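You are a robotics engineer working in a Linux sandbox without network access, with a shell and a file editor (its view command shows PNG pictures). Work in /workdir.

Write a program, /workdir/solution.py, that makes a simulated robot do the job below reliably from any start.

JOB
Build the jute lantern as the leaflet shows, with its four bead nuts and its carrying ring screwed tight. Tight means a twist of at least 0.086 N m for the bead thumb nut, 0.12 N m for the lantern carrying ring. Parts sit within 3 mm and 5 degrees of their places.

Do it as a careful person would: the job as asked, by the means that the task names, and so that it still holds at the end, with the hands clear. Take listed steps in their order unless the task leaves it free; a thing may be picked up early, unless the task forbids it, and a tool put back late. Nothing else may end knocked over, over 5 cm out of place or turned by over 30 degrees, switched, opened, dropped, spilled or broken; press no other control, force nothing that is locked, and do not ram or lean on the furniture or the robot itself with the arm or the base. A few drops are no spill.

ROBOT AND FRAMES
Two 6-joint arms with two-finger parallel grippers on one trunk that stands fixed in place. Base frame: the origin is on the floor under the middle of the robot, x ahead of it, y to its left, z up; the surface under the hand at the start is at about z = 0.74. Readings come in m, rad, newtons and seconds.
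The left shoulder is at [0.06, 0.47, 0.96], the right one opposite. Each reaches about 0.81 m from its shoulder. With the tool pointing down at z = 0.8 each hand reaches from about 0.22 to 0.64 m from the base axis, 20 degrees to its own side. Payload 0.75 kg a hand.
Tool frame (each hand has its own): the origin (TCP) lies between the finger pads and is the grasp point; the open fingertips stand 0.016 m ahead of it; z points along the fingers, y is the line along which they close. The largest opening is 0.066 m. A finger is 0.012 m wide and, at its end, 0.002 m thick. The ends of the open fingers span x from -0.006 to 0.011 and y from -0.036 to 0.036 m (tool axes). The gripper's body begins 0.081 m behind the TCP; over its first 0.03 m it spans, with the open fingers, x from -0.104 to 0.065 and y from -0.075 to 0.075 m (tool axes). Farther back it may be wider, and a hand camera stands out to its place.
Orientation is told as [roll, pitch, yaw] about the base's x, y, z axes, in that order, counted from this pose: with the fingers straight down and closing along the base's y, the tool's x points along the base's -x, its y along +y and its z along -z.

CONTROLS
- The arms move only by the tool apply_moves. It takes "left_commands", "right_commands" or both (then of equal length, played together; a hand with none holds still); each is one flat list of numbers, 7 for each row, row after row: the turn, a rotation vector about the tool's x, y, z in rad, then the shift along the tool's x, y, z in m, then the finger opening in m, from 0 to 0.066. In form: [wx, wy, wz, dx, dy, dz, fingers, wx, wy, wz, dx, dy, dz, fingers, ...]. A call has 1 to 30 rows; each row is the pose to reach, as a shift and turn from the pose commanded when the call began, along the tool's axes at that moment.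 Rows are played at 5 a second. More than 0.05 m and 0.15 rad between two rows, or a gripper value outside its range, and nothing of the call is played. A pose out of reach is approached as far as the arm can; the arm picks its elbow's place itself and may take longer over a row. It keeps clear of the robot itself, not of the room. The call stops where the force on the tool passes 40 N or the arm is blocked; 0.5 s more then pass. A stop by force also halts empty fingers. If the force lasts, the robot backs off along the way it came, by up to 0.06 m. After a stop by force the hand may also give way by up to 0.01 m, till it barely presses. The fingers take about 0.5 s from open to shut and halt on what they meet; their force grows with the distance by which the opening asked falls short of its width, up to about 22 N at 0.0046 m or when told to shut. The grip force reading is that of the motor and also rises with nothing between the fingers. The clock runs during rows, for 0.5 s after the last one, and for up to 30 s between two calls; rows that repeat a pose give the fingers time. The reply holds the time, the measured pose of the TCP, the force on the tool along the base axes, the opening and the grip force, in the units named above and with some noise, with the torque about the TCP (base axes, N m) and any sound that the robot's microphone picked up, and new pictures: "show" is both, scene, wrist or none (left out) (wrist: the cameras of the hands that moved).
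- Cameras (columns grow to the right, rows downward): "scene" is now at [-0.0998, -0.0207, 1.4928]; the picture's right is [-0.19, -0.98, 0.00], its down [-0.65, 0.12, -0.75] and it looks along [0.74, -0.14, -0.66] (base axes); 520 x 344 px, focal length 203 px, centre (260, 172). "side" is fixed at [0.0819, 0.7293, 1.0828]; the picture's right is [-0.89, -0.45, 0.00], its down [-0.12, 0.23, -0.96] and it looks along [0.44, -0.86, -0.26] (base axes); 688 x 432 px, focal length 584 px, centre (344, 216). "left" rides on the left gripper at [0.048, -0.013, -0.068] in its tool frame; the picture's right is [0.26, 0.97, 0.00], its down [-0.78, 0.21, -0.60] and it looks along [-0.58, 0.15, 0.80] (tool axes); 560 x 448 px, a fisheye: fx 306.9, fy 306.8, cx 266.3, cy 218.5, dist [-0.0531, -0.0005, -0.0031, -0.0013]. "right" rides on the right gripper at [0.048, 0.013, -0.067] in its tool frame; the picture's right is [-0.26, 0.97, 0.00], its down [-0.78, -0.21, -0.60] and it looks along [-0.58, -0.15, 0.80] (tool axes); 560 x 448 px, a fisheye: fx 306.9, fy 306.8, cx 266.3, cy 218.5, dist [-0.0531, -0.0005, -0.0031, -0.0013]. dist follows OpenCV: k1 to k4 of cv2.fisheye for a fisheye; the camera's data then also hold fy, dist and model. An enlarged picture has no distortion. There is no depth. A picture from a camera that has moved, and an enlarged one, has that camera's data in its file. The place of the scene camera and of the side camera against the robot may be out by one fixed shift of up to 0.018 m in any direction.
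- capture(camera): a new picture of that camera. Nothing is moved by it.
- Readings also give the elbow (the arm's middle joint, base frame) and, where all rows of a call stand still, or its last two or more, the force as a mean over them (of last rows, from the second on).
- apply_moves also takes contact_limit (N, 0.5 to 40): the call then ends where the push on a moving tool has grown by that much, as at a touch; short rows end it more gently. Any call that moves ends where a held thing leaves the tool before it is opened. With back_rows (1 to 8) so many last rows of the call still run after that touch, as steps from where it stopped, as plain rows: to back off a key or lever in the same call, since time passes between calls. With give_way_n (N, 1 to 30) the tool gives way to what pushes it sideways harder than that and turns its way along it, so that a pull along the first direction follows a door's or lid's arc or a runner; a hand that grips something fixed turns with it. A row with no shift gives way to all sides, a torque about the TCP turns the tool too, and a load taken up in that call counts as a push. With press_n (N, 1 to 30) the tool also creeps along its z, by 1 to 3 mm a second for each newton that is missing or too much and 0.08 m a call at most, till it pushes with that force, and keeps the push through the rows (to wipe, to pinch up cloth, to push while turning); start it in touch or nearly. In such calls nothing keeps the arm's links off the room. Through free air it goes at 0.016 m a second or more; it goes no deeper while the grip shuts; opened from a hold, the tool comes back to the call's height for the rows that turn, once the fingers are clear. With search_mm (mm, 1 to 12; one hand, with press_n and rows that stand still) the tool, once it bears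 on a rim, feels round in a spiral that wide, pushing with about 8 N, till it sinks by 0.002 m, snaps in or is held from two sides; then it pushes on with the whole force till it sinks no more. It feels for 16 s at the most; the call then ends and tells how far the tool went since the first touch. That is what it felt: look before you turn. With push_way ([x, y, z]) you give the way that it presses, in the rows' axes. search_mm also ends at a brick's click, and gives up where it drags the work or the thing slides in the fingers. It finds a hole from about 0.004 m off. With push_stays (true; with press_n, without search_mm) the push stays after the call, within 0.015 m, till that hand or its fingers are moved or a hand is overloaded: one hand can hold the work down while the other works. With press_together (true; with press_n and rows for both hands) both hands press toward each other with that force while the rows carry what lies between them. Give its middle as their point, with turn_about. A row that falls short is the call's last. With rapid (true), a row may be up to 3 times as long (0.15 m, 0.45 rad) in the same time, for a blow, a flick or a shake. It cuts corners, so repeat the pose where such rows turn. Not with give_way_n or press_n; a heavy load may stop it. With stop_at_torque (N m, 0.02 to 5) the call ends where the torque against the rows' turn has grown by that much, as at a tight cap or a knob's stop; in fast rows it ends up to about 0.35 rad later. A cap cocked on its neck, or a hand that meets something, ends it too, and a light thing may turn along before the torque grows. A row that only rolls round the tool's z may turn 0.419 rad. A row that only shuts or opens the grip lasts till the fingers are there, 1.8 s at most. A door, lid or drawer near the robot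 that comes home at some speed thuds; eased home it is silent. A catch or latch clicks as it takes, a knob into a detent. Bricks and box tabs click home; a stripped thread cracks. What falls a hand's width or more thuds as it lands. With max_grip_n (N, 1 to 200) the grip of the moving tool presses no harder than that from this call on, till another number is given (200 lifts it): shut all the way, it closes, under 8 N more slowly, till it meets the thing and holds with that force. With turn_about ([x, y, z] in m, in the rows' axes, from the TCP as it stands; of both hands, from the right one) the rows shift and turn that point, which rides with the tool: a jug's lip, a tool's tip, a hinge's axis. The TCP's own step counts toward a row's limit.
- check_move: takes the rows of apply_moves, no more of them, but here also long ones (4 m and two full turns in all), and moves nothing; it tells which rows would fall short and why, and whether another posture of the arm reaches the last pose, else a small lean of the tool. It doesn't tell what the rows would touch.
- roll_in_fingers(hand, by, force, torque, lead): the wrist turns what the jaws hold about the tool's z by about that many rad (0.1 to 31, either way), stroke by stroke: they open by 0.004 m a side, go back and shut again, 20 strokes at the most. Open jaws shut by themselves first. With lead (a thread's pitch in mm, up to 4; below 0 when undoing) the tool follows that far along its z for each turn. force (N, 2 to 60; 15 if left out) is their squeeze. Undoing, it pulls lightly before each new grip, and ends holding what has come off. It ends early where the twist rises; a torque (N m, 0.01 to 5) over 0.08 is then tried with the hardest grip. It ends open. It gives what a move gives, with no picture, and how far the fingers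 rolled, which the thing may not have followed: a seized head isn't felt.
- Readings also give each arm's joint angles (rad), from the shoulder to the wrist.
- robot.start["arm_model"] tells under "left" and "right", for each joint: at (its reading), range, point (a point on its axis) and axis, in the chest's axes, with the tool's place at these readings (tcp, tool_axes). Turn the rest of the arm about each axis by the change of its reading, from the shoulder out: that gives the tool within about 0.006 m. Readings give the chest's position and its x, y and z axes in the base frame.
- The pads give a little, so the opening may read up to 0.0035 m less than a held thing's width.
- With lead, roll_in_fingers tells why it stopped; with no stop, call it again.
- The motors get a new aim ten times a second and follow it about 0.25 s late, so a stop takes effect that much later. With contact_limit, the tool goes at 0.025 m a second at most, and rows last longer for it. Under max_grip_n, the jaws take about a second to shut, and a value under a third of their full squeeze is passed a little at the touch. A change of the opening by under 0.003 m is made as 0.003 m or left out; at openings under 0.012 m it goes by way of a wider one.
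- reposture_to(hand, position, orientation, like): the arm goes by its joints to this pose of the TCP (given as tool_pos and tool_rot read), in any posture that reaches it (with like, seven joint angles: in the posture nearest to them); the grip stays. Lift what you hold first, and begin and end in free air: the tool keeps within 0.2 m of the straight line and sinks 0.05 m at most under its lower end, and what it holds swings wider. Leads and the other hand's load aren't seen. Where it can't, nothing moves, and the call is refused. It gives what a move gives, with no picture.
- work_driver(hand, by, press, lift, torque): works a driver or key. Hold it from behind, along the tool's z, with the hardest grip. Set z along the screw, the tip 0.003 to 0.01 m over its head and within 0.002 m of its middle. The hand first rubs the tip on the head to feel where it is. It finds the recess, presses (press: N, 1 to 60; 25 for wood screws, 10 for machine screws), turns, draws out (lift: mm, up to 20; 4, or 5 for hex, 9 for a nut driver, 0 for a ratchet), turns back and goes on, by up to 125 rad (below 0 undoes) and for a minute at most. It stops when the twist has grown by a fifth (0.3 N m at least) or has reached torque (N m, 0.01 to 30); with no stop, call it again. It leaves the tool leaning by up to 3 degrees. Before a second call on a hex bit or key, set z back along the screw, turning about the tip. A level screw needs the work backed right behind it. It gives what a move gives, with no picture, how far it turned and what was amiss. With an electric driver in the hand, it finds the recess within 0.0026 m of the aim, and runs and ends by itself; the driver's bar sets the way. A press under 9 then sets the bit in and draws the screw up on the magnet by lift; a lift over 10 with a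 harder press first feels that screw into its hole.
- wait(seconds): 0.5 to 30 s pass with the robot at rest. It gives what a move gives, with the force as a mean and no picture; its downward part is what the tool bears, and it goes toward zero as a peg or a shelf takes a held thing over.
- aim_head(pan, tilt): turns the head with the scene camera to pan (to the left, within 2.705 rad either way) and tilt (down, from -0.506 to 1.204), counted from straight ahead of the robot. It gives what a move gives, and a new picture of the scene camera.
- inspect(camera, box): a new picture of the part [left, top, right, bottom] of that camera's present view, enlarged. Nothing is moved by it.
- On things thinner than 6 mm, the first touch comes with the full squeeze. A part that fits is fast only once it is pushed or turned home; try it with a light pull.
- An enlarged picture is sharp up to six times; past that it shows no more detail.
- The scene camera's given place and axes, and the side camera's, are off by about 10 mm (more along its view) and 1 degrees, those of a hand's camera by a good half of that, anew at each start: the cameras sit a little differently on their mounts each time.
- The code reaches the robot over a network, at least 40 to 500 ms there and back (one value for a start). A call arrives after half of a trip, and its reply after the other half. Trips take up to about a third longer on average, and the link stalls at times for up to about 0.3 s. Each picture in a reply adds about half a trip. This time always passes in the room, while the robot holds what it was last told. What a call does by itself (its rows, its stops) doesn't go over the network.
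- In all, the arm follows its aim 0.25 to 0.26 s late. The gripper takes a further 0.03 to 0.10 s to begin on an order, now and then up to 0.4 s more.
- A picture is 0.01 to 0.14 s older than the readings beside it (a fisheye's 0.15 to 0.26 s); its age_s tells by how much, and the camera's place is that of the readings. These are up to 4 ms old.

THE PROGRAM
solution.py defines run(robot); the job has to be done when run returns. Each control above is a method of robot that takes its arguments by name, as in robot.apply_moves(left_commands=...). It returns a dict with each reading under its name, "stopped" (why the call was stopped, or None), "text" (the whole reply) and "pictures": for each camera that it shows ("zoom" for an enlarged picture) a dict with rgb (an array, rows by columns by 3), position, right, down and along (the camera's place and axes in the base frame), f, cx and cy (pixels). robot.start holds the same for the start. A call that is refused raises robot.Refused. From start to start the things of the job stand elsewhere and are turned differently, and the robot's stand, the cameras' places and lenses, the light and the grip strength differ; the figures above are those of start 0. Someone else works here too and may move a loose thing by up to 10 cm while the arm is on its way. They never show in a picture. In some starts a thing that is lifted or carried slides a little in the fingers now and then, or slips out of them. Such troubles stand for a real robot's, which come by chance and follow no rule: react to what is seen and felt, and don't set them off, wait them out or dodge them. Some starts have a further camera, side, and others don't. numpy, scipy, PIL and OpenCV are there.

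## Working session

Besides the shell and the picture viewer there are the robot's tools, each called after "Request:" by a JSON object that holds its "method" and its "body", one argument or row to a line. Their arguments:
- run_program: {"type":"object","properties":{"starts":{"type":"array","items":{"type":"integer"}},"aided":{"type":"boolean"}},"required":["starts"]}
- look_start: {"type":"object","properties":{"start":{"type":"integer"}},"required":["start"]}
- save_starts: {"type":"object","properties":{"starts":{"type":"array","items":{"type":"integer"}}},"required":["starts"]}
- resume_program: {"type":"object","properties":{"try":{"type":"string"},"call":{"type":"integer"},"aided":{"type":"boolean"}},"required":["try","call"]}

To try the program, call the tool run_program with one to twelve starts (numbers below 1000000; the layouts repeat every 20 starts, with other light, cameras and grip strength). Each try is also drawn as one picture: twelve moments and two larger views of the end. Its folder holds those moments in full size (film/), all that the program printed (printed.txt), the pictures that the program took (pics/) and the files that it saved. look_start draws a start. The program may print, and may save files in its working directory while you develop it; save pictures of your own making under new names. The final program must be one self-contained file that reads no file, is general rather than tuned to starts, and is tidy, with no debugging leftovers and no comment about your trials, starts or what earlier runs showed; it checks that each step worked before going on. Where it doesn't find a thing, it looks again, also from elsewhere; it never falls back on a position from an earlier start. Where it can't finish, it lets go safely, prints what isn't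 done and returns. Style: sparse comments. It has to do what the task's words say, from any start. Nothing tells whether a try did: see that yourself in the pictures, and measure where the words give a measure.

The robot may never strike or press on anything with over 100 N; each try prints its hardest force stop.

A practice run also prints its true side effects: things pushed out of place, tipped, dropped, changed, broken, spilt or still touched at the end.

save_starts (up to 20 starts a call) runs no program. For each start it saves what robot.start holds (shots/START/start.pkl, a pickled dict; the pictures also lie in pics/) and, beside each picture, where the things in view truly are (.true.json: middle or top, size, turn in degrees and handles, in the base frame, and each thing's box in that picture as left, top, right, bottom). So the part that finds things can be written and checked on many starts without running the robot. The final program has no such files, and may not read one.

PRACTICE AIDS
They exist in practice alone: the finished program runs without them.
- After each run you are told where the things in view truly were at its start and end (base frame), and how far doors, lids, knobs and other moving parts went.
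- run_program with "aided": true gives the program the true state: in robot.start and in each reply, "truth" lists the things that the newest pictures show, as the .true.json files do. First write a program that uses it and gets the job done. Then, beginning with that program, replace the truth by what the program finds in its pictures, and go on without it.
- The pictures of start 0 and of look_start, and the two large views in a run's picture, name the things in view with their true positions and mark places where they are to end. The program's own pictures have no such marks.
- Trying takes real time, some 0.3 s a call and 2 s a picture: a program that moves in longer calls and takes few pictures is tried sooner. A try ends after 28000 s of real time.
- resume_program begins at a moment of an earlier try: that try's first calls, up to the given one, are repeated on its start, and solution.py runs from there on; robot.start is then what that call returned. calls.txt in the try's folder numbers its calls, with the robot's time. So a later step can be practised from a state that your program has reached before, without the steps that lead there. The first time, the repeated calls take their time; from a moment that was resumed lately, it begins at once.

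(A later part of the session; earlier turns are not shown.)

View /tmp/scenes.png

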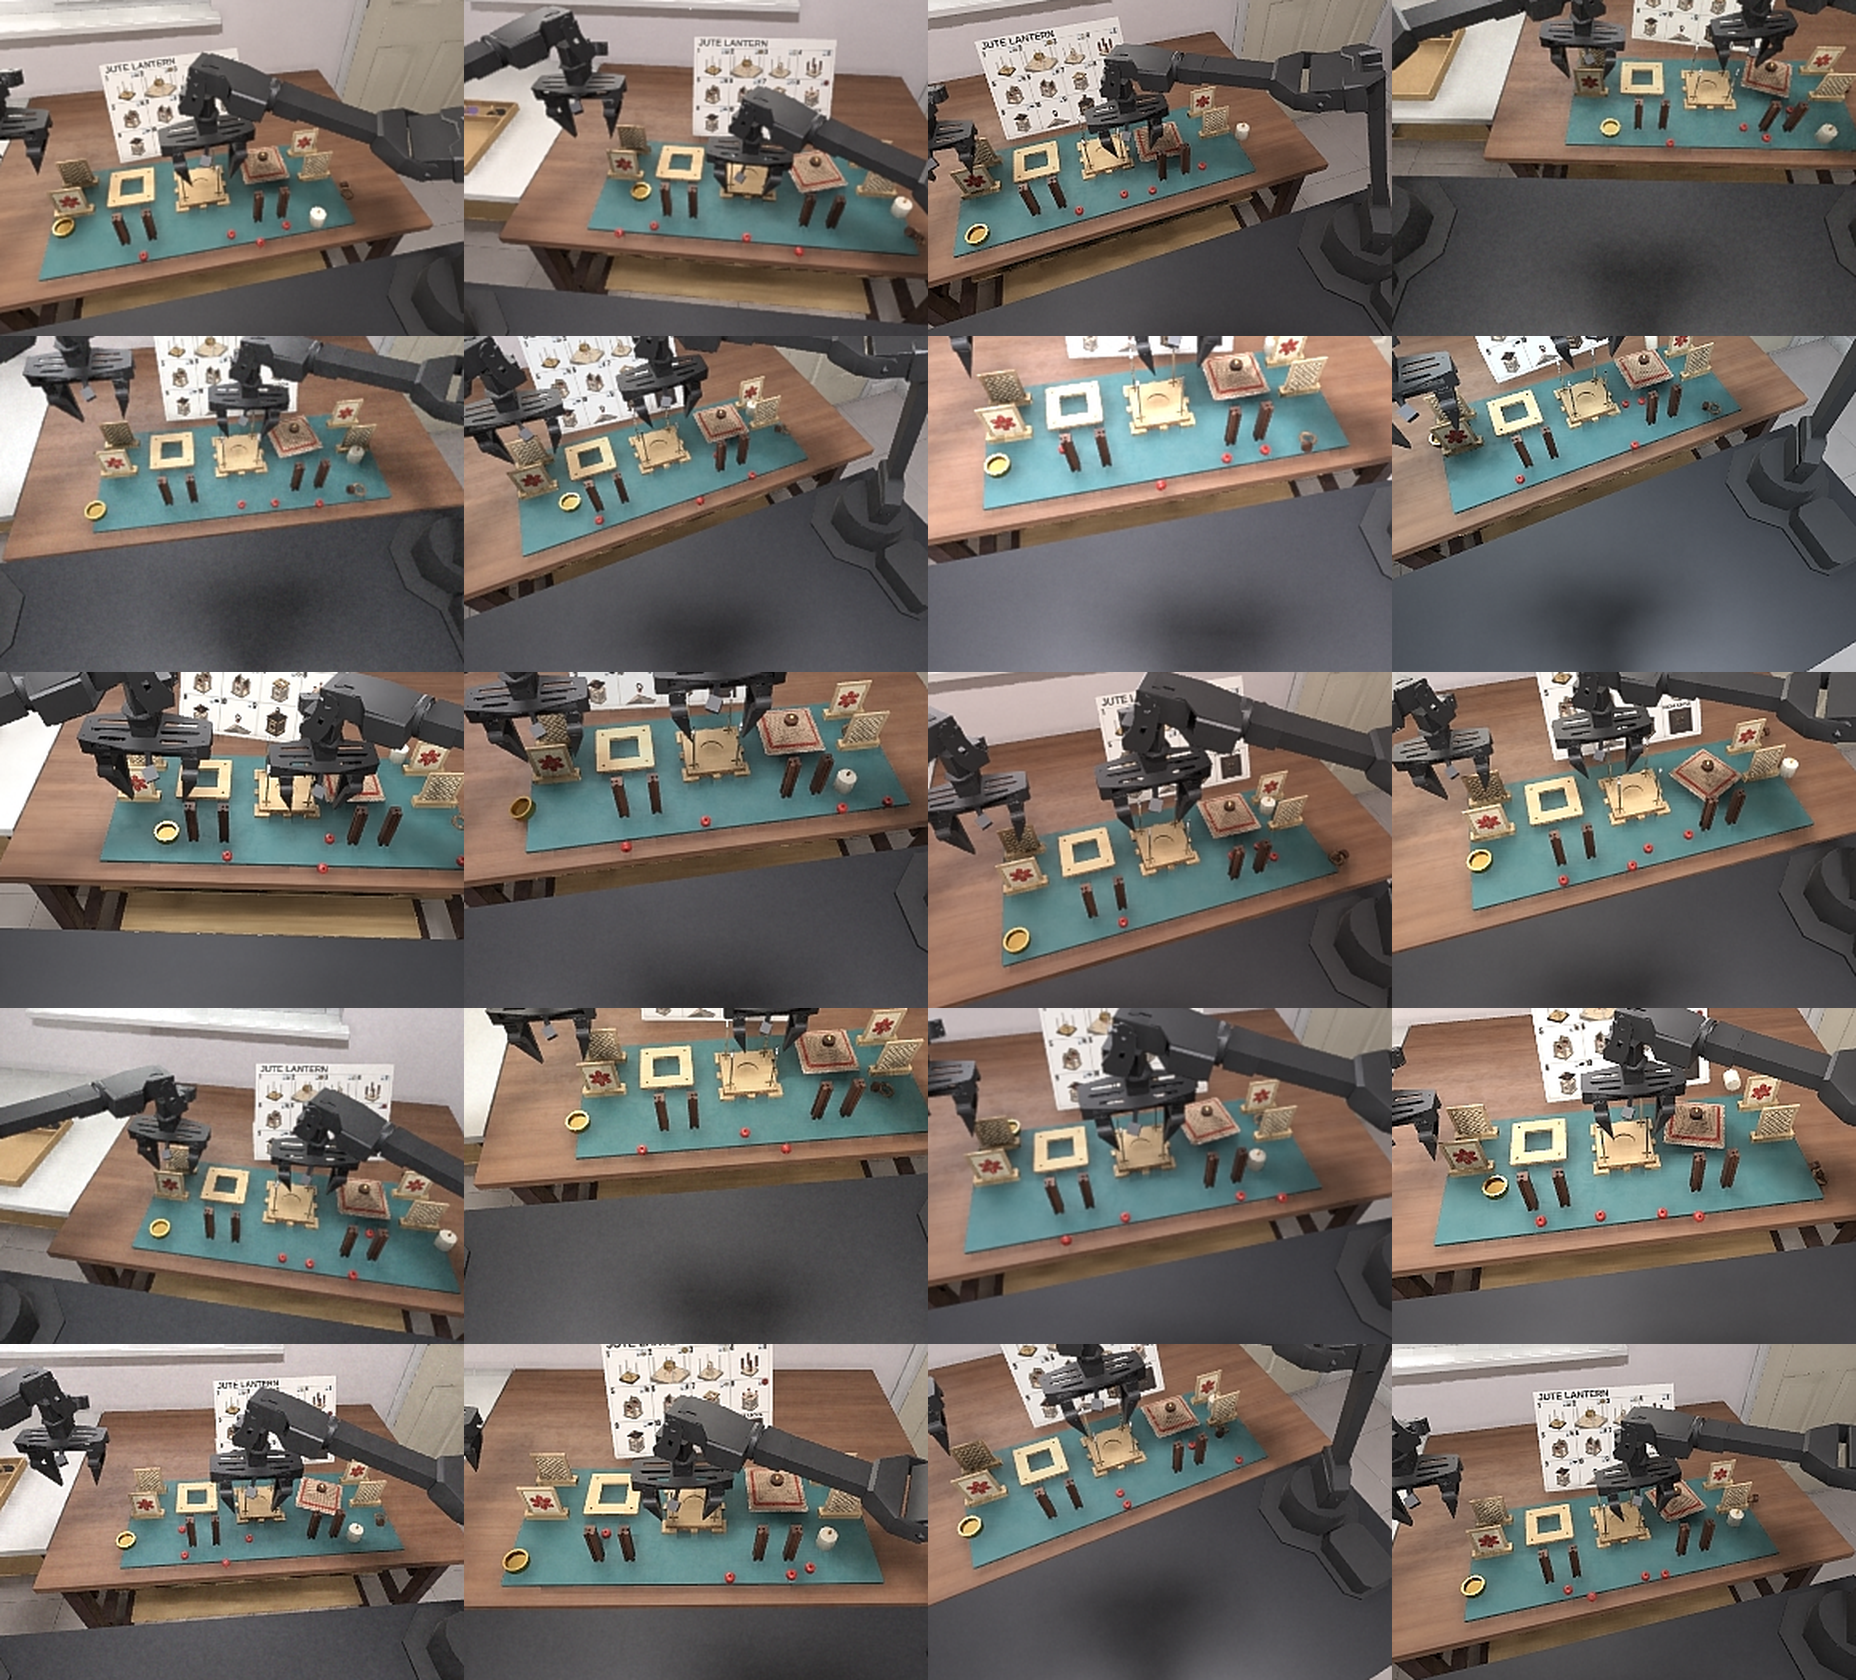

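```bash
cd /workdir; cat > solution.py <<'EOF'
import numpy as np, pickle
from scipy.spatial.transform import Rotation as Rot
R0=np.diag([-1.,1,-1])
def rot(rpy): return Rot.from_euler('xyz',rpy).as_matrix()@R0
def run(robot):
    s=robot.start
    print(s.get('truth'))
    r=robot.reposture_to(hand='right',position=[0.25,-0.55,1.05],orientation=[0,0,0])
    print(r['text'])
    r=robot.reposture_to(hand='left',position=[0.25,0.5,1.05],orientation=[0,0,0])
    print(r['text'])
    r=robot.aim_head(pan=0.0,tilt=0.8)
    print(r['text'])
    p=r['pictures']['scene']
    def px(P):
        d=np.array(P)-p['position']; z=d@p['along']
        return np.array([p['cx']+p['f']*(d@p['right'])/z,p['cy']+p['f']*(d@p['down'])/z])
    def zoom(P,w):
        u=px(P); r=robot.inspect(camera='scene',box=[int(u[0]-w),int(u[1]-w*0.66),int(u[0]+w),int(u[1]+w*0.66)])
        print(r['text'], {k:(v.shape if k=='rgb' else v) for k,v in r['pictures']['zoom'].items()})
    zoom([0.75,0.05,0.86],55)
    zoom([0.5,-0.045,0.78],43)
    zoom([0.5,0.2,0.78],43)
    zoom([0.5,-0.3,0.78],43)
    zoom([0.5,-0.045,0.78],130)
    for box in ([20,90,270,310],[30,95,150,200],[120,95,250,200],[40,180,170,290],[140,170,270,280]):
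        r=robot.inspect(camera='side',box=box)
        print(r['text'], {k:(v.shape if k=='rgb' else v) for k,v in r['pictures']['zoom'].items()})
EOF
```

```text
(no output)
```

Request:
{"method": "run_program", "body": {
  "starts": [0],
  "aided": true
}}

```text
start 0: the program ran to its end; ended at 9 s after 13 calls; force stops 0; side effects: none; picture: runs/002_start0/film.png
truly, at the start (base frame, m): brass candle socket middle [0.438, 0.308, 0.758], turned 70.0 degrees; battery candle middle [0.337, -0.33, 0.777], turned -174.0 degrees; grooved lantern post middle [0.375, 0.155, 0.802], turned 90.0 degrees; grooved lantern post middle [0.375, 0.09, 0.802], turned -180.0 degrees; grooved lantern post middle [0.375, -0.18, 0.802], turned 90.0 degrees; grooved lantern post middle [0.375, -0.245, 0.802], turned -180.0 degrees; rosette panel middle [0.485, 0.29, 0.8], turned -90.0 degrees; rosette panel middle [0.585, -0.38, 0.8], turned -90.0 degrees; lattice panel middle [0.485, -0.38, 0.8], turned -90.0 degrees; lattice panel middle [0.585, 0.29, 0.8], turned -90.0 degrees; lantern top plate middle [0.54, 0.145, 0.761], turned -90.0 degrees; lantern roof middle [0.54, -0.235, 0.787], turned -90.0 degrees; bead thumb nut middle [0.337, -0.248, 0.756], turned 143.0 degrees; bead thumb nut middle [0.323, 0.111, 0.756], turned 65.0 degrees; bead thumb nut middle [0.307, -0.171, 0.752], turned 49.0 degrees; bead thumb nut middle [0.339, -0.104, 0.756], turned 103.0 degrees
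truly, at the end (base frame, m): brass candle socket middle [0.438, 0.308, 0.758], turned 70.0 degrees; battery candle middle [0.337, -0.33, 0.777], turned -174.0 degrees; grooved lantern post middle [0.375, 0.155, 0.802], turned 90.0 degrees; grooved lantern post middle [0.375, 0.09, 0.802], turned -180.0 degrees; grooved lantern post middle [0.375, -0.18, 0.802], turned 90.0 degrees; grooved lantern post middle [0.375, -0.245, 0.802], turned -180.0 degrees; rosette panel middle [0.485, 0.29, 0.8], turned -90.0 degrees; rosette panel middle [0.585, -0.38, 0.8], turned -90.0 degrees; lattice panel middle [0.485, -0.38, 0.8], turned -90.0 degrees; lattice panel middle [0.585, 0.29, 0.8], turned -90.0 degrees; lantern top plate middle [0.54, 0.145, 0.761], turned -90.0 degrees; lantern roof middle [0.54, -0.235, 0.787], turned -90.0 degrees; bead thumb nut middle [0.337, -0.248, 0.756], turned 143.0 degrees; bead thumb nut middle [0.323, 0.111, 0.756], turned 65.0 degrees; bead thumb nut middle [0.307, -0.171, 0.752], turned 49.0 degrees; bead thumb nut middle [0.339, -0.104, 0.756], turned 103.0 degrees
344, 520, 3)}
6.04 times; it has an f, cx and cy of its own {'position': array([-0.1033,  0.    ,  1.4842]), 'right': array([ 5.e-04, -1.e+00,  0.e+00]), 'down': array([-7.169e-01, -4.000e-04, -6.972e-01]), 'along': array([ 6.972e-01,  4.000e-04, -7.169e-01]), 'f': 1225.4, 'cx': 525.5, 'cy': 96.6, 'age_s': 0.103, 'rgb': (344, 520, 3)}
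6.04 times; it has an f, cx and cy of its own {'position': array([-0.1033,  0.    ,  1.4842]), 'right': array([ 5.e-04, -1.e+00,  0.e+00]), 'down': array([-7.169e-01, -4.000e-04, -6.972e-01]), 'along': array([ 6.972e-01,  4.000e-04, -7.169e-01]), 'f': 1225.4, 'cx': -132.3, 'cy': 96.6, 'age_s': 0.102, 'rgb': (344, 520, 3)}
2.00 times; it has an f, cx and cy of its own {'position': array([-0.1033,  0.    ,  1.4842]), 'right': array([ 5.e-04, -1.e+00,  0.e+00]), 'down': array([-7.169e-01, -4.000e-04, -6.972e-01]), 'along': array([ 6.972e-01,  4.000e-04, -7.169e-01]), 'f': 406.1, 'cx': 242.0, 'cy': 147.0, 'age_s': 0.124, 'rgb': (344, 520, 3)}
1.96 times; it has an f, cx and cy of its own {'position': array([0.0819, 0.7293, 1.0828]), 'right': array([-0.8919, -0.4522,  0.    ]), 'down': array([-0.1192,  0.235 , -0.9647]), 'along': array([ 0.4362, -0.8604, -0.2635]), 'f': 1147.0, 'cx': 675.5, 'cy': 247.4, 'age_s': 0.125, 'rgb': (432, 688, 3)}
4.11 times; it has an f, cx and cy of its own {'position': array([0.0819, 0.7293, 1.0828]), 'right': array([-0.8919, -0.4522,  0.    ]), 'down': array([-0.1192,  0.235 , -0.9647]), 'along': array([ 0.4362, -0.8604, -0.2635]), 'f': 2403.3, 'cx': 1389.0, 'cy': 497.8, 'age_s': 0.11, 'rgb': (432, 688, 3)}
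4.11 times; it has an f, cx and cy of its own {'position': array([0.0819, 0.7293, 1.0828]), 'right': array([-0.8919, -0.4522,  0.    ]), 'down': array([-0.1192,  0.235 , -0.9647]), 'along': array([ 0.4362, -0.8604, -0.2635]), 'f': 2403.3, 'cx': 998.2, 'cy': 497.8, 'age_s': 0.109, 'rgb': (432, 688, 3)}
3.93 times; it has an f, cx and cy of its own {'position': array([0.0819, 0.7293, 1.0828]), 'right': array([-0.8919, -0.4522,  0.    ]), 'down': array([-0.1192,  0.235 , -0.9647]), 'along': array([ 0.4362, -0.8604, -0.2635]), 'f': 2294.1, 'cx': 1282.6, 'cy': 141.4, 'age_s': 0.114, 'rgb': (432, 688, 3)}
3.93 times; it has an f, cx and cy of its own {'position': array([0.0819, 0.7293, 1.0828]), 'right': array([-0.8919, -0.4522,  0.    ]), 'down': array([-0.1192,  0.235 , -0.9647]), 'along': array([ 0.4362, -0.8604, -0.2635]), 'f': 2294.1, 'cx': 889.9, 'cy': 180.7, 'age_s': 0.123, 'rgb': (432, 688, 3)}
```

```bash
cd /workdir; ls -R runs/002_start0; cat runs/002_start0/calls.txt; cut -c1-400 runs/002_start0/printed.txt | head -80
```

```text
runs/002_start0:
calls.txt
film
film.png
pics
printed.txt
solution.py

runs/002_start0/film:
00_0s.png
01_0s.png
02_0s.png
03_6s.png
04_6s.png
05_6s.png
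06_6s.png
07_6s.png
08_6s.png
09_9s.png
10_9s.png
11_9s.png

runs/002_start0/pics:
000_left.json
000_left.png
000_right.json
000_right.png
000_scene.json
000_scene.png
000_side.json
000_side.png
003_scene.json
003_scene.png
004_zoom.json
004_zoom.png
005_zoom.json
005_zoom.png
006_zoom.json
006_zoom.png
007_zoom.json
007_zoom.png
008_zoom.json
008_zoom.png
009_zoom.json
009_zoom.png
010_zoom.json
010_zoom.png
011_zoom.json
011_zoom.png
012_zoom.json
012_zoom.png
013_zoom.json
013_zoom.png
1 2.5 s reposture_to
2 4.3 s reposture_to
3 5.7 s aim_head
4 6.0 s inspect
5 6.2 s inspect
6 6.5 s inspect
7 6.8 s inspect
8 7.1 s inspect
9 7.4 s inspect
10 7.7 s inspect
11 8.0 s inspect
12 8.4 s inspect
13 8.7 s inspect
[{'name': 'brass candle socket', 'centre': [0.438, 0.308, 0.758], 'size': [0.05, 0.05, 0.018], 'yaw': 70.0, 'tilt': 0, 'foot_top_z': [0.749, 0.767]}, {'name': 'battery candle', 'centre': [0.337, -0.33, 0.777], 'size': [0.038, 0.038, 0.057], 'yaw': -174.0, 'tilt': 0, 'foot_top_z': [0.749, 0.806]}, {'name': 'grooved lantern post', 'centre': [0.375, 0.155, 0.802], 'size': [0.02, 0.02, 0.106], 'yaw': 
time_s: 2.5
left_tool_pos: [0.3286, 0.2595, 1.0878]
left_tool_rot: [0.009, 0.009, 0.0]
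left_ft_force: [-0.8, -0.1, -0.2]
left_moment: [0.02, 0.04, -0.02]
left_finger_gap: 0.0661
left_finger_force: 0.1
left_joint angles: [0.665, -0.049, 0.0, 1.536, -0.002, 1.667, 0.665]
left_elbow: [0.0949, 0.4419, 1.2631]
right_tool_pos: [0.2521, -0.5504, 1.0469]
right_tool_rot: [0.004, 0.019, 0.0]
right_ft_force: [6.1, -1.1, 3.3]
right_moment: [-0.04, 0.08, -0.01]
right_finger_gap: 0.0661
right_finger_force: 0.1
right_joint angles: [-0.393, -0.487, 0.0, 2.079, -0.003, 1.569, -0.393]
right_elbow: [-0.021, -0.4359, 1.2528]
chest position: [-0.0001, 0.0, 0.9601]
chest axes: [[1.0, 0.0, 0.0], [0.0, 1.0, 0.0], [0.0, 0.0, 1.0]]
head pan, tilt: [-0.19, 0.717]
time_s: 4.3
left_tool_pos: [0.2522, 0.4992, 1.047]
left_tool_rot: [-0.007, 0.019, -0.002]
left_ft_force: [5.6, 0.0, 3.8]
left_moment: [-0.04, 0.14, 0.05]
left_finger_gap: 0.0661
left_finger_force: 0.1
left_joint angles: [-0.154, -0.534, 0.0, 2.11, 0.003, 1.585, -0.157]
left_elbow: [-0.04, 0.4542, 1.249]
right_tool_pos: [0.2518, -0.5505, 1.047]
right_tool_rot: [0.004, 0.019, 0.0]
right_ft_force: [6.3, -1.9, 3.8]
right_moment: [-0.01, 0.06, -0.05]
right_finger_gap: 0.0661
right_finger_force: 0.1
right_joint angles: [-0.394, -0.489, 0.0, 2.08, -0.003, 1.569, -0.394]
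right_elbow: [-0.021, -0.4359, 1.2528]
chest position: [-0.0001, 0.0, 0.9601]
chest axes: [[1.0, 0.0001, 0.0], [-0.0001, 1.0, 0.0], [0.0, 0.0, 1.0]]
head pan, tilt: [-0.19, 0.717]
time_s: 5.7
left_tool_pos: [0.252, 0.4995, 1.0467]
left_tool_rot: [-0.007, 0.019, -0.002]
left_ft_force: [6.8, 0.1, 4.0]
left_moment: [-0.05, 0.17, 0.06]
left_finger_gap: 0.0661
left_finger_force: 0.0
left_joint angles: [-0.155, -0.534, 0.0, 2.112, 0.003, 1.585, -0.157]
left_elbow: [-0.0399, 0.4541, 1.2481]
right_tool_pos: [0.2517, -0.5505, 1.047]
right_tool_rot: [0.004, 0.019, -0.001]
right_ft_force: [5.5, -1.1, 2.9]
right_moment: [0.04, 0.06, -0.04]
right_finger_gap: 0.0661
right_finger_force: 0.0
right_joint angles: [-0.394, -0.489, 0.0, 2.08, -0.003, 1.569, -0.394]
right_elbow: [-0.021, -0.4359, 1.2528]
chest position: [-0.0001, 0.0, 0.9601]
chest axes: [[1.0, 0.0, 0.0], [0.0, 1.0, 0.0], [0.0, 0.0, 1.0]]
head pan, tilt: [0.0, 0.799]
4.73 times; it has an f, cx and cy of its own {'position': array([-0.1033,  0.    ,  1.4842]), 'right': array([ 5.e-04, -1.e+00,  0.e+00]), 'down': array([-7.169e-01, -4.000e-04, -6.972e-01]), 'along': array([ 6.972e-01,  4.000e-04, -7.169e-01]), 'f': 959.8, 'cx': 307.3, 'cy': 337.5, 'age_s': 0.116, 'rgb': (344, 520, 3)}
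6.04 times; it has an f, cx and cy of its own {'position': array([-0.1033,  0.    ,  1.4842]), 'right': array([ 5.e-04, -1.e+00,  0.e+00]), 'down': array([-7.169e-01, -4.000e-04, -6.972e-01]), 'along': array([ 6.972e-01,  4.000e-04, -7.169e-01]), 'f': 1225.4, 'cx': 205.7, 'cy': 96.6, 'age_s': 0.115, 'rgb': (344, 520, 3)}
6.04 times; it has an f, cx and cy of its own {'position': array([-0.1033,  0.    ,  1.4842]), 'right': array([ 5.e-04, -1.e+00,  0.e+00]), 'down': array([-7.169e-01, -4.000e-04, -6.972e-01]), 'along': array([ 6.972e-01,  4.000e-04, -7.169e-01]), 'f': 1225.4, 'cx': 525.5, 'cy': 96.6, 'age_s': 0.103, 'rgb': (344, 520, 3)}
6.04 times; it has an f, cx and cy of its own {'position': array([-0.1033,  0.    ,  1.4842]), 'right': array([ 5.e-04, -1.e+00,  0.e+00]), 'down': array([-7.169e-01, -4.000e-04, -6.972e-01]), 'along': array([ 6.972e-01,  4.000e-04, -7.169e-01]), 'f': 1225.4, 'cx': -132.3, 'cy': 96.6, 'age_s': 0.102, 'rgb': (344, 520, 3)}
2.00 times; it has an f, cx and cy of its own {'position': array([-0.1033,  0.    ,  1.4842]), 'right': array([ 5.e-04, -1.e+00,  0.e+00]), 'down': array([-7.169e-01, -4.000e-04, -6.972e-01]), 'along': array([ 6.972e-01,  4.000e-04, -7.169e-01]), 'f': 406.1, 'cx': 242.0, 'cy': 147.0, 'age_s': 0.124, 'rgb': (344, 520, 3)}
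1.96 times; it has an f, cx and cy of its own {'position': array([0.0819, 0.7293, 1.0828]), 'right': array([-0.8919, -0.4522,  0.    ]), 'down': array([-0.1192,  0.235 , -0.9647]), 'along': array([ 0.4362, -0.8604, -0.2635]), 'f': 1147.0, 'cx': 675.5, 'cy': 247.4, 'age_s': 0.125, 'rgb': (432, 688, 3)}
4.11 times; it has an f, cx and cy of its own {'position': array([0.0819, 0.7293, 1.0828]), 'right': array([-0.8919, -0.4522,  0.    ]), 'down': array([-0.1192,  0.235 , -0.9647]), 'along': array([ 0.4362, -0.8604, -0.2635]), 'f': 2403.3, 'cx': 1389.0, 'cy': 497.8, 'age_s': 0.11, 'rgb': (432, 688, 3)}
4.11 times; it has an f, cx and cy of its own {'position': array([0.0819, 0.7293, 1.0828]), 'right': array([-0.8919, -0.4522,  0.    ]), 'down': array([-0.1192,  0.235 , -0.9647]), 'along': array([ 0.4362, -0.8604, -0.2635]), 'f': 2403.3, 'cx': 998.2, 'cy': 497.8, 'age_s': 0.109, 'rgb': (432, 688, 3)}
3.93 times; it has an f, cx and cy of its own {'position': array([0.0819, 0.7293, 1.0828]), 'right': array([-0.8919, -0.4522,  0.    ]), 'down': array([-0.1192,  0.235 , -0.9647]), 'along': array([ 0.4362, -0.8604, -0.2635]), 'f': 2294.1, 'cx': 1282.6, 'cy': 141.4, 'age_s': 0.114, 'rgb': (432, 688, 3)}
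3.93 times; it has an f, cx and cy of its own {'position': array([0.0819, 0.7293, 1.0828]), 'right': array([-0.8919, -0.4522,  0.    ]), 'down': array([-0.1192,  0.235 , -0.9647]), 'along': array([ 0.4362, -0.8604, -0.2635]), 'f': 2294.1, 'cx': 889.9, 'cy': 180.7, 'age_s': 0.123, 'rgb': (432, 688, 3)}
```

```bash
cd /workdir; mkdir -p tools; cat > tools/mont.py <<'EOF'
import sys
from PIL import Image, ImageDraw
def mont(files,out,cols=2,scale=1.0):
    ims=[Image.open(f).convert('RGB') for f in files]
    ims=[m.resize((int(m.width*scale),int(m.height*scale)),Image.LANCZOS) for m in ims]
    w=max(m.width for m in ims);h=max(m.height for m in ims)
    W=Image.new('RGB',(w*cols,h*((len(ims)+cols-1)//cols)))
    for i,m in enumerate(ims):
        ImageDraw.Draw(m).text((3,3),'/'.join(files[i].split('/')[-3:]).replace('/pics',''),fill=(255,255,0))
        W.paste(m,(w*(i%cols),h*(i//cols)))
    W.save(out)
if __name__=='__main__':
    mont(sys.argv[4:],sys.argv[1],int(sys.argv[2]),float(sys.argv[3]))
EOF
P=runs/002_start0/pics; python3 tools/mont.py /tmp/a.png 2 1.7 $P/004_zoom.png $P/005_zoom.png $P/006_zoom.png $P/007_zoom.png; python3 tools/mont.py /tmp/b.png 2 1.4 $P/010_zoom.png $P/011_zoom.png $P/012_zoom.png $P/013_zoom.png
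```

```text
(no output)
```

View /tmp/a.png

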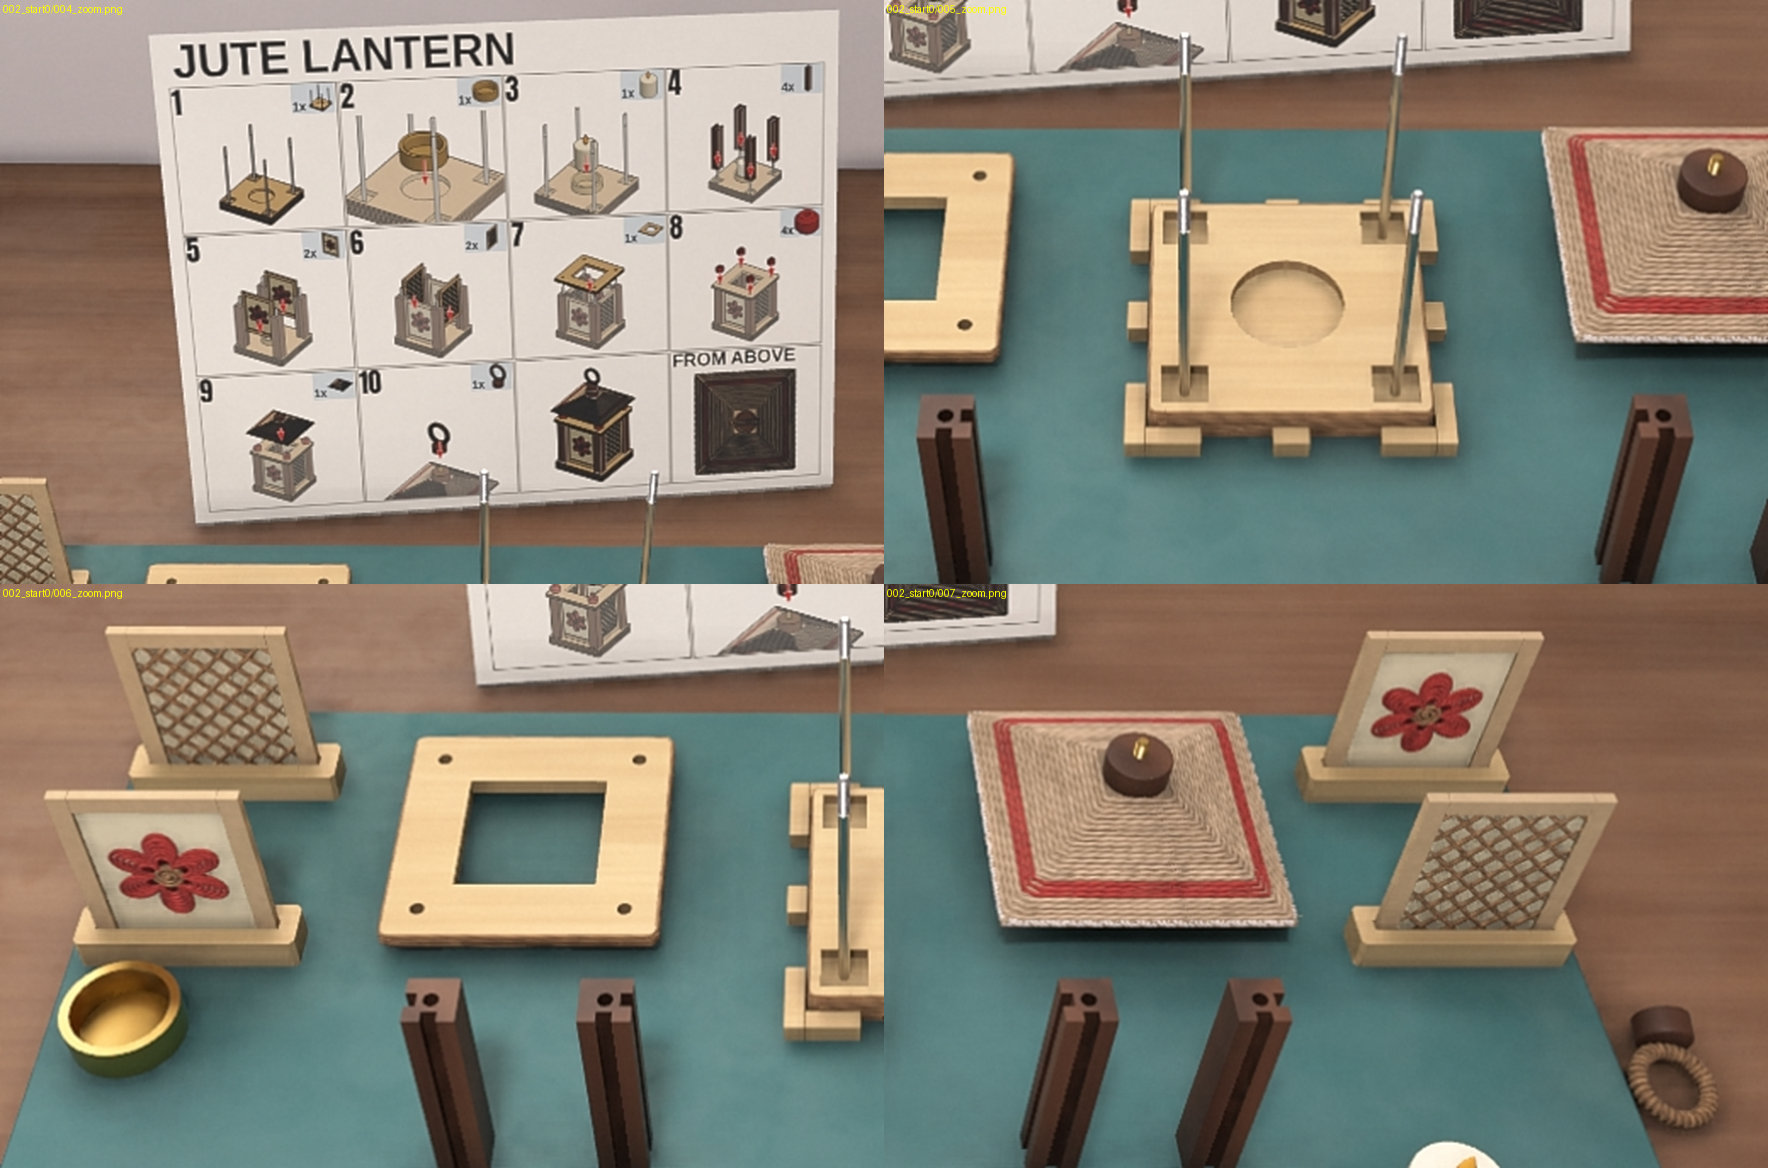

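View /tmp/b.png

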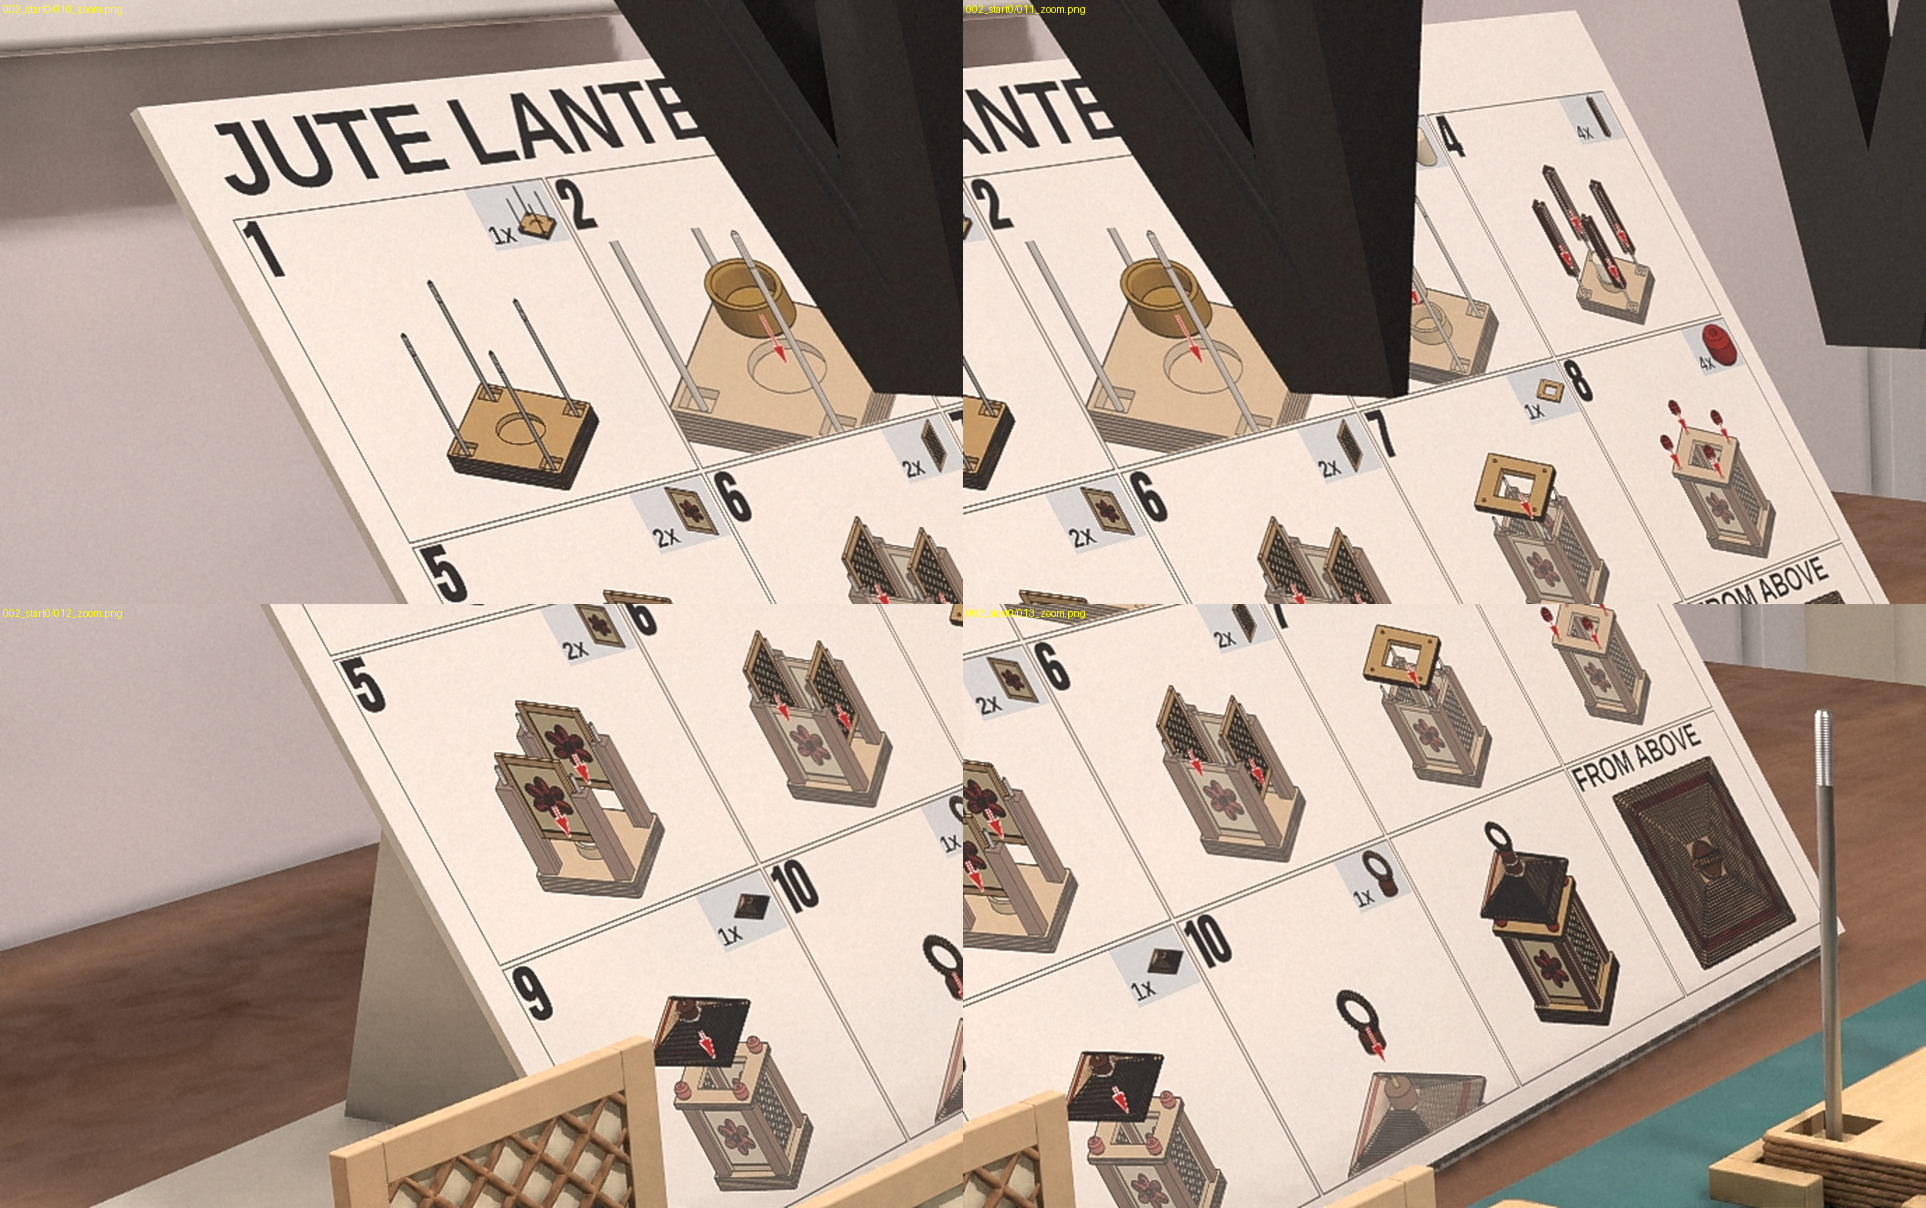

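```bash
cd /workdir; pip list 2>/dev/null | head -40; which gcc g++ cc
cat > solution.py <<'EOF'
import numpy as np, pickle, os, sys
from scipy.spatial.transform import Rotation as Rot
R0=np.diag([-1.,1,-1])
def rot(rpy): return Rot.from_euler('xyz',rpy).as_matrix()@R0
LOG=[]
def keep(tag,r):
    d={k:v for k,v in r.items() if k!='pictures'}
    d['pics']={c:{k:v for k,v in p.items() if k!='rgb'} for c,p in r.get('pictures',{}).items()}
    LOG.append((tag,d)); return r
def run(robot):
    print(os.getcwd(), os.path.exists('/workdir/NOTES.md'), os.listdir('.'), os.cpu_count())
    s=robot.start
    def go(h,p,rpy):
        try:
            r=keep(('go',h,p,rpy),robot.reposture_to(hand=h,position=list(p),orientation=list(rpy)))
            print(h,p,rpy,r[h+'_tool_pos'],r[h+'_tool_rot'],r['time_s'])
        except robot.Refused as e: print('refused',e)
    def cap(h): return keep('cap',robot.capture(camera=h))
    def zoom(h,box):
        r=keep('zoom',robot.inspect(camera=h,box=box)); print(r['text'],{k:(v.shape if k=='rgb' else v) for k,v in r['pictures']['zoom'].items()})
    go('left',[0.25,0.5,1.05],[0,0,0])
    go('right',[0.52,-0.045,0.95],[0,0,0])
    r=cap('right'); print(r.keys(), r['text'])
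    zoom('right',[130,20,410,244])
    go('right',[0.375,-0.21,0.89],[0,0,0]); cap('right'); zoom('right',[130,60,410,284])
    go('right',[0.31,-0.21,0.81],[0,0,0]); cap('right'); zoom('right',[130,60,410,284])
    go('right',[0.31,-0.21,0.95],[0,0,0])
    go('right',[0.43,-0.47,0.95],[0,0,0])
    go('right',[0.43,-0.47,0.83],[0,0,0]); cap('right'); zoom('right',[130,60,410,284])
    go('right',[0.43,-0.47,0.95],[0,0,0])
    go('right',[0.52,-0.235,0.9],[0,0,0]); cap('right'); zoom('right',[130,60,410,284])
    go('right',[0.55,-0.36,0.92],[0,0,-2.4]); cap('right')
    go('right',[0.4,-0.3,1.0],[0,0,0])
    for g in (0.066,0.04,0.02,0.0):
        r=keep('grip',robot.apply_moves(right_commands=[0,0,0,0,0,0,g]*3,show='wrist')); print(r['text'])
    pickle.dump(LOG,open('log.pkl','wb'))
EOF
```

```text
which: no gcc in (/usr/local/sbin:/usr/local/bin:/usr/sbin:/usr/bin:/sbin:/bin)
which: no g++ in (/usr/local/sbin:/usr/local/bin:/usr/sbin:/usr/bin:/sbin:/bin)
which: no cc in (/usr/local/sbin:/usr/local/bin:/usr/sbin:/usr/bin:/sbin:/bin)
```

Request:
{"method": "run_program", "body": {
  "starts": [0]
}}

```text
start 0: the program ran to its end; ended at 27 s after 26 calls; force stops 1, the hardest at 49 N; side effects: none; picture: runs/003_start0/film.png
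truly, at the start (base frame, m): brass candle socket middle [0.438, 0.308, 0.758], turned 70.0 degrees; battery candle middle [0.337, -0.33, 0.777], turned -174.0 degrees; grooved lantern post middle [0.375, 0.155, 0.802], turned 90.0 degrees; grooved lantern post middle [0.375, 0.09, 0.802], turned -180.0 degrees; grooved lantern post middle [0.375, -0.18, 0.802], turned 90.0 degrees; grooved lantern post middle [0.375, -0.245, 0.802], turned -180.0 degrees; rosette panel middle [0.485, 0.29, 0.8], turned -90.0 degrees; rosette panel middle [0.585, -0.38, 0.8], turned -90.0 degrees; lattice panel middle [0.485, -0.38, 0.8], turned -90.0 degrees; lattice panel middle [0.585, 0.29, 0.8], turned -90.0 degrees; lantern top plate middle [0.54, 0.145, 0.761], turned -90.0 degrees; lantern roof middle [0.54, -0.235, 0.787], turned -90.0 degrees; bead thumb nut middle [0.337, -0.248, 0.756], turned 143.0 degrees; bead thumb nut middle [0.323, 0.111, 0.756], turned 65.0 degrees; bead thumb nut middle [0.307, -0.171, 0.752], turned 49.0 degrees; bead thumb nut middle [0.339, -0.104, 0.756], turned 103.0 degrees
truly, at the end (base frame, m): brass candle socket middle [0.438, 0.308, 0.758], turned 70.0 degrees; battery candle middle [0.337, -0.33, 0.777], turned -174.0 degrees; grooved lantern post middle [0.375, 0.155, 0.802], turned 90.0 degrees; grooved lantern post middle [0.375, 0.09, 0.802], turned -180.0 degrees; grooved lantern post middle [0.375, -0.18, 0.802], turned 90.0 degrees; grooved lantern post middle [0.375, -0.245, 0.802], turned 178.0 degrees; rosette panel middle [0.485, 0.29, 0.8], turned -90.0 degrees; rosette panel middle [0.585, -0.38, 0.8], turned -90.0 degrees; lattice panel middle [0.485, -0.38, 0.8], turned -90.0 degrees; lattice panel middle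 [0.585, 0.29, 0.8], turned -90.0 degrees; lantern top plate middle [0.54, 0.145, 0.761], turned -90.0 degrees; lantern roof middle [0.54, -0.235, 0.787], turned -90.0 degrees; bead thumb nut middle [0.337, -0.248, 0.756], turned 143.0 degrees; bead thumb nut middle [0.323, 0.111, 0.756], turned 65.0 degrees; bead thumb nut middle [0.307, -0.171, 0.752], turned 49.0 degrees; bead thumb nut middle [0.339, -0.104, 0.756], turned 103.0 degrees
152, -0.536, 0.0, 2.112, 0.002, 1.585, -0.152]
left_elbow: [-0.041, 0.455, 1.2481]
right_tool_pos: [0.4018, -0.2997, 0.9873]
right_tool_rot: [-0.016, 0.026, -0.009]
right_ft_force: [8.7, 3.5, 1.3]
right_mean force: [8.31, 3.89, 0.88]
right_moment: [0.08, -0.05, -0.02]
right_finger_gap: 0.0399
right_finger_force: 0.0
right_joint angles: [0.464, 0.119, 0.0, 1.665, -0.002, 1.388, 0.473]
right_elbow: [0.1452, -0.428, 1.251]
right joints allow a turn about the tool's z of: [2.443, -3.491]
chest position: [-0.0001, 0.0, 0.9601]
chest axes: [[1.0, 0.0, 0.0], [0.0, 1.0, 0.0], [0.0, 0.0, 1.0]]
head pan, tilt: [-0.19, 0.717]
stops so far: 1, the hardest at 49 N
time_s: 25.3
left_tool_pos: [0.2518, 0.4988, 1.0468]
left_tool_rot: [-0.005, 0.019, 0.0]
left_ft_force: [0.4, -0.3, -0.2]
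left_mean force: [-0.33, -0.88, 0.31]
left_moment: [0.07, 0.05, -0.01]
left_finger_gap: 0.0661
left_finger_force: 0.0
left_joint angles: [-0.152, -0.536, 0.0, 2.112, 0.002, 1.585, -0.152]
left_elbow: [-0.041, 0.455, 1.2481]
right_tool_pos: [0.4018, -0.2998, 0.9873]
right_tool_rot: [-0.017, 0.026, -0.009]
right_ft_force: [6.9, 3.2, 0.7]
right_mean force: [7.46, 3.53, 0.93]
right_moment: [0.05, 0.01, -0.06]
right_finger_gap: 0.0199
right_finger_force: 0.1
right_joint angles: [0.464, 0.119, 0.0, 1.665, -0.003, 1.388, 0.471]
right_elbow: [0.1452, -0.428, 1.251]
right joints allow a turn about the tool's z of: [2.443, -3.491]
chest position: [-0.0001, 0.0, 0.9601]
chest axes: [[1.0, 0.0, 0.0], [0.0, 1.0, 0.0], [0.0, 0.0, 1.0]]
head pan, tilt: [-0.19, 0.717]
stops so far: 1, the hardest at 49 N
time_s: 26.9
left_tool_pos: [0.2518, 0.4988, 1.0468]
left_tool_rot: [-0.005, 0.019, 0.0]
left_ft_force: [-1.2, -0.8, -0.3]
left_mean force: [-0.47, -0.87, 0.06]
left_moment: [0.03, 0.02, -0.02]
left_finger_gap: 0.0661
left_finger_force: 0.0
left_joint angles: [-0.152, -0.536, 0.0, 2.112, 0.002, 1.585, -0.152]
left_elbow: [-0.041, 0.455, 1.2481]
right_tool_pos: [0.4004, -0.3, 0.9867]
right_tool_rot: [-0.017, 0.031, -0.002]
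right_ft_force: [6.4, 2.7, 0.5]
right_mean force: [5.74, 2.94, 0.01]
right_moment: [-0.14, 0.07, 0.01]
right_finger_gap: 0.0
right_finger_force: 17.2
right_joint angles: [0.464, 0.119, 0.0, 1.669, -0.002, 1.391, 0.464]
right_elbow: [0.1452, -0.428, 1.251]
right joints allow a turn about the tool's z of: [2.443, -3.491]
chest position: [-0.0001, 0.0, 0.9601]
chest axes: [[1.0, 0.0, 0.0], [0.0, 1.0, 0.0], [0.0, 0.0, 1.0]]
head pan, tilt: [-0.19, 0.717]
stops so far: 1, the hardest at 49 N
```

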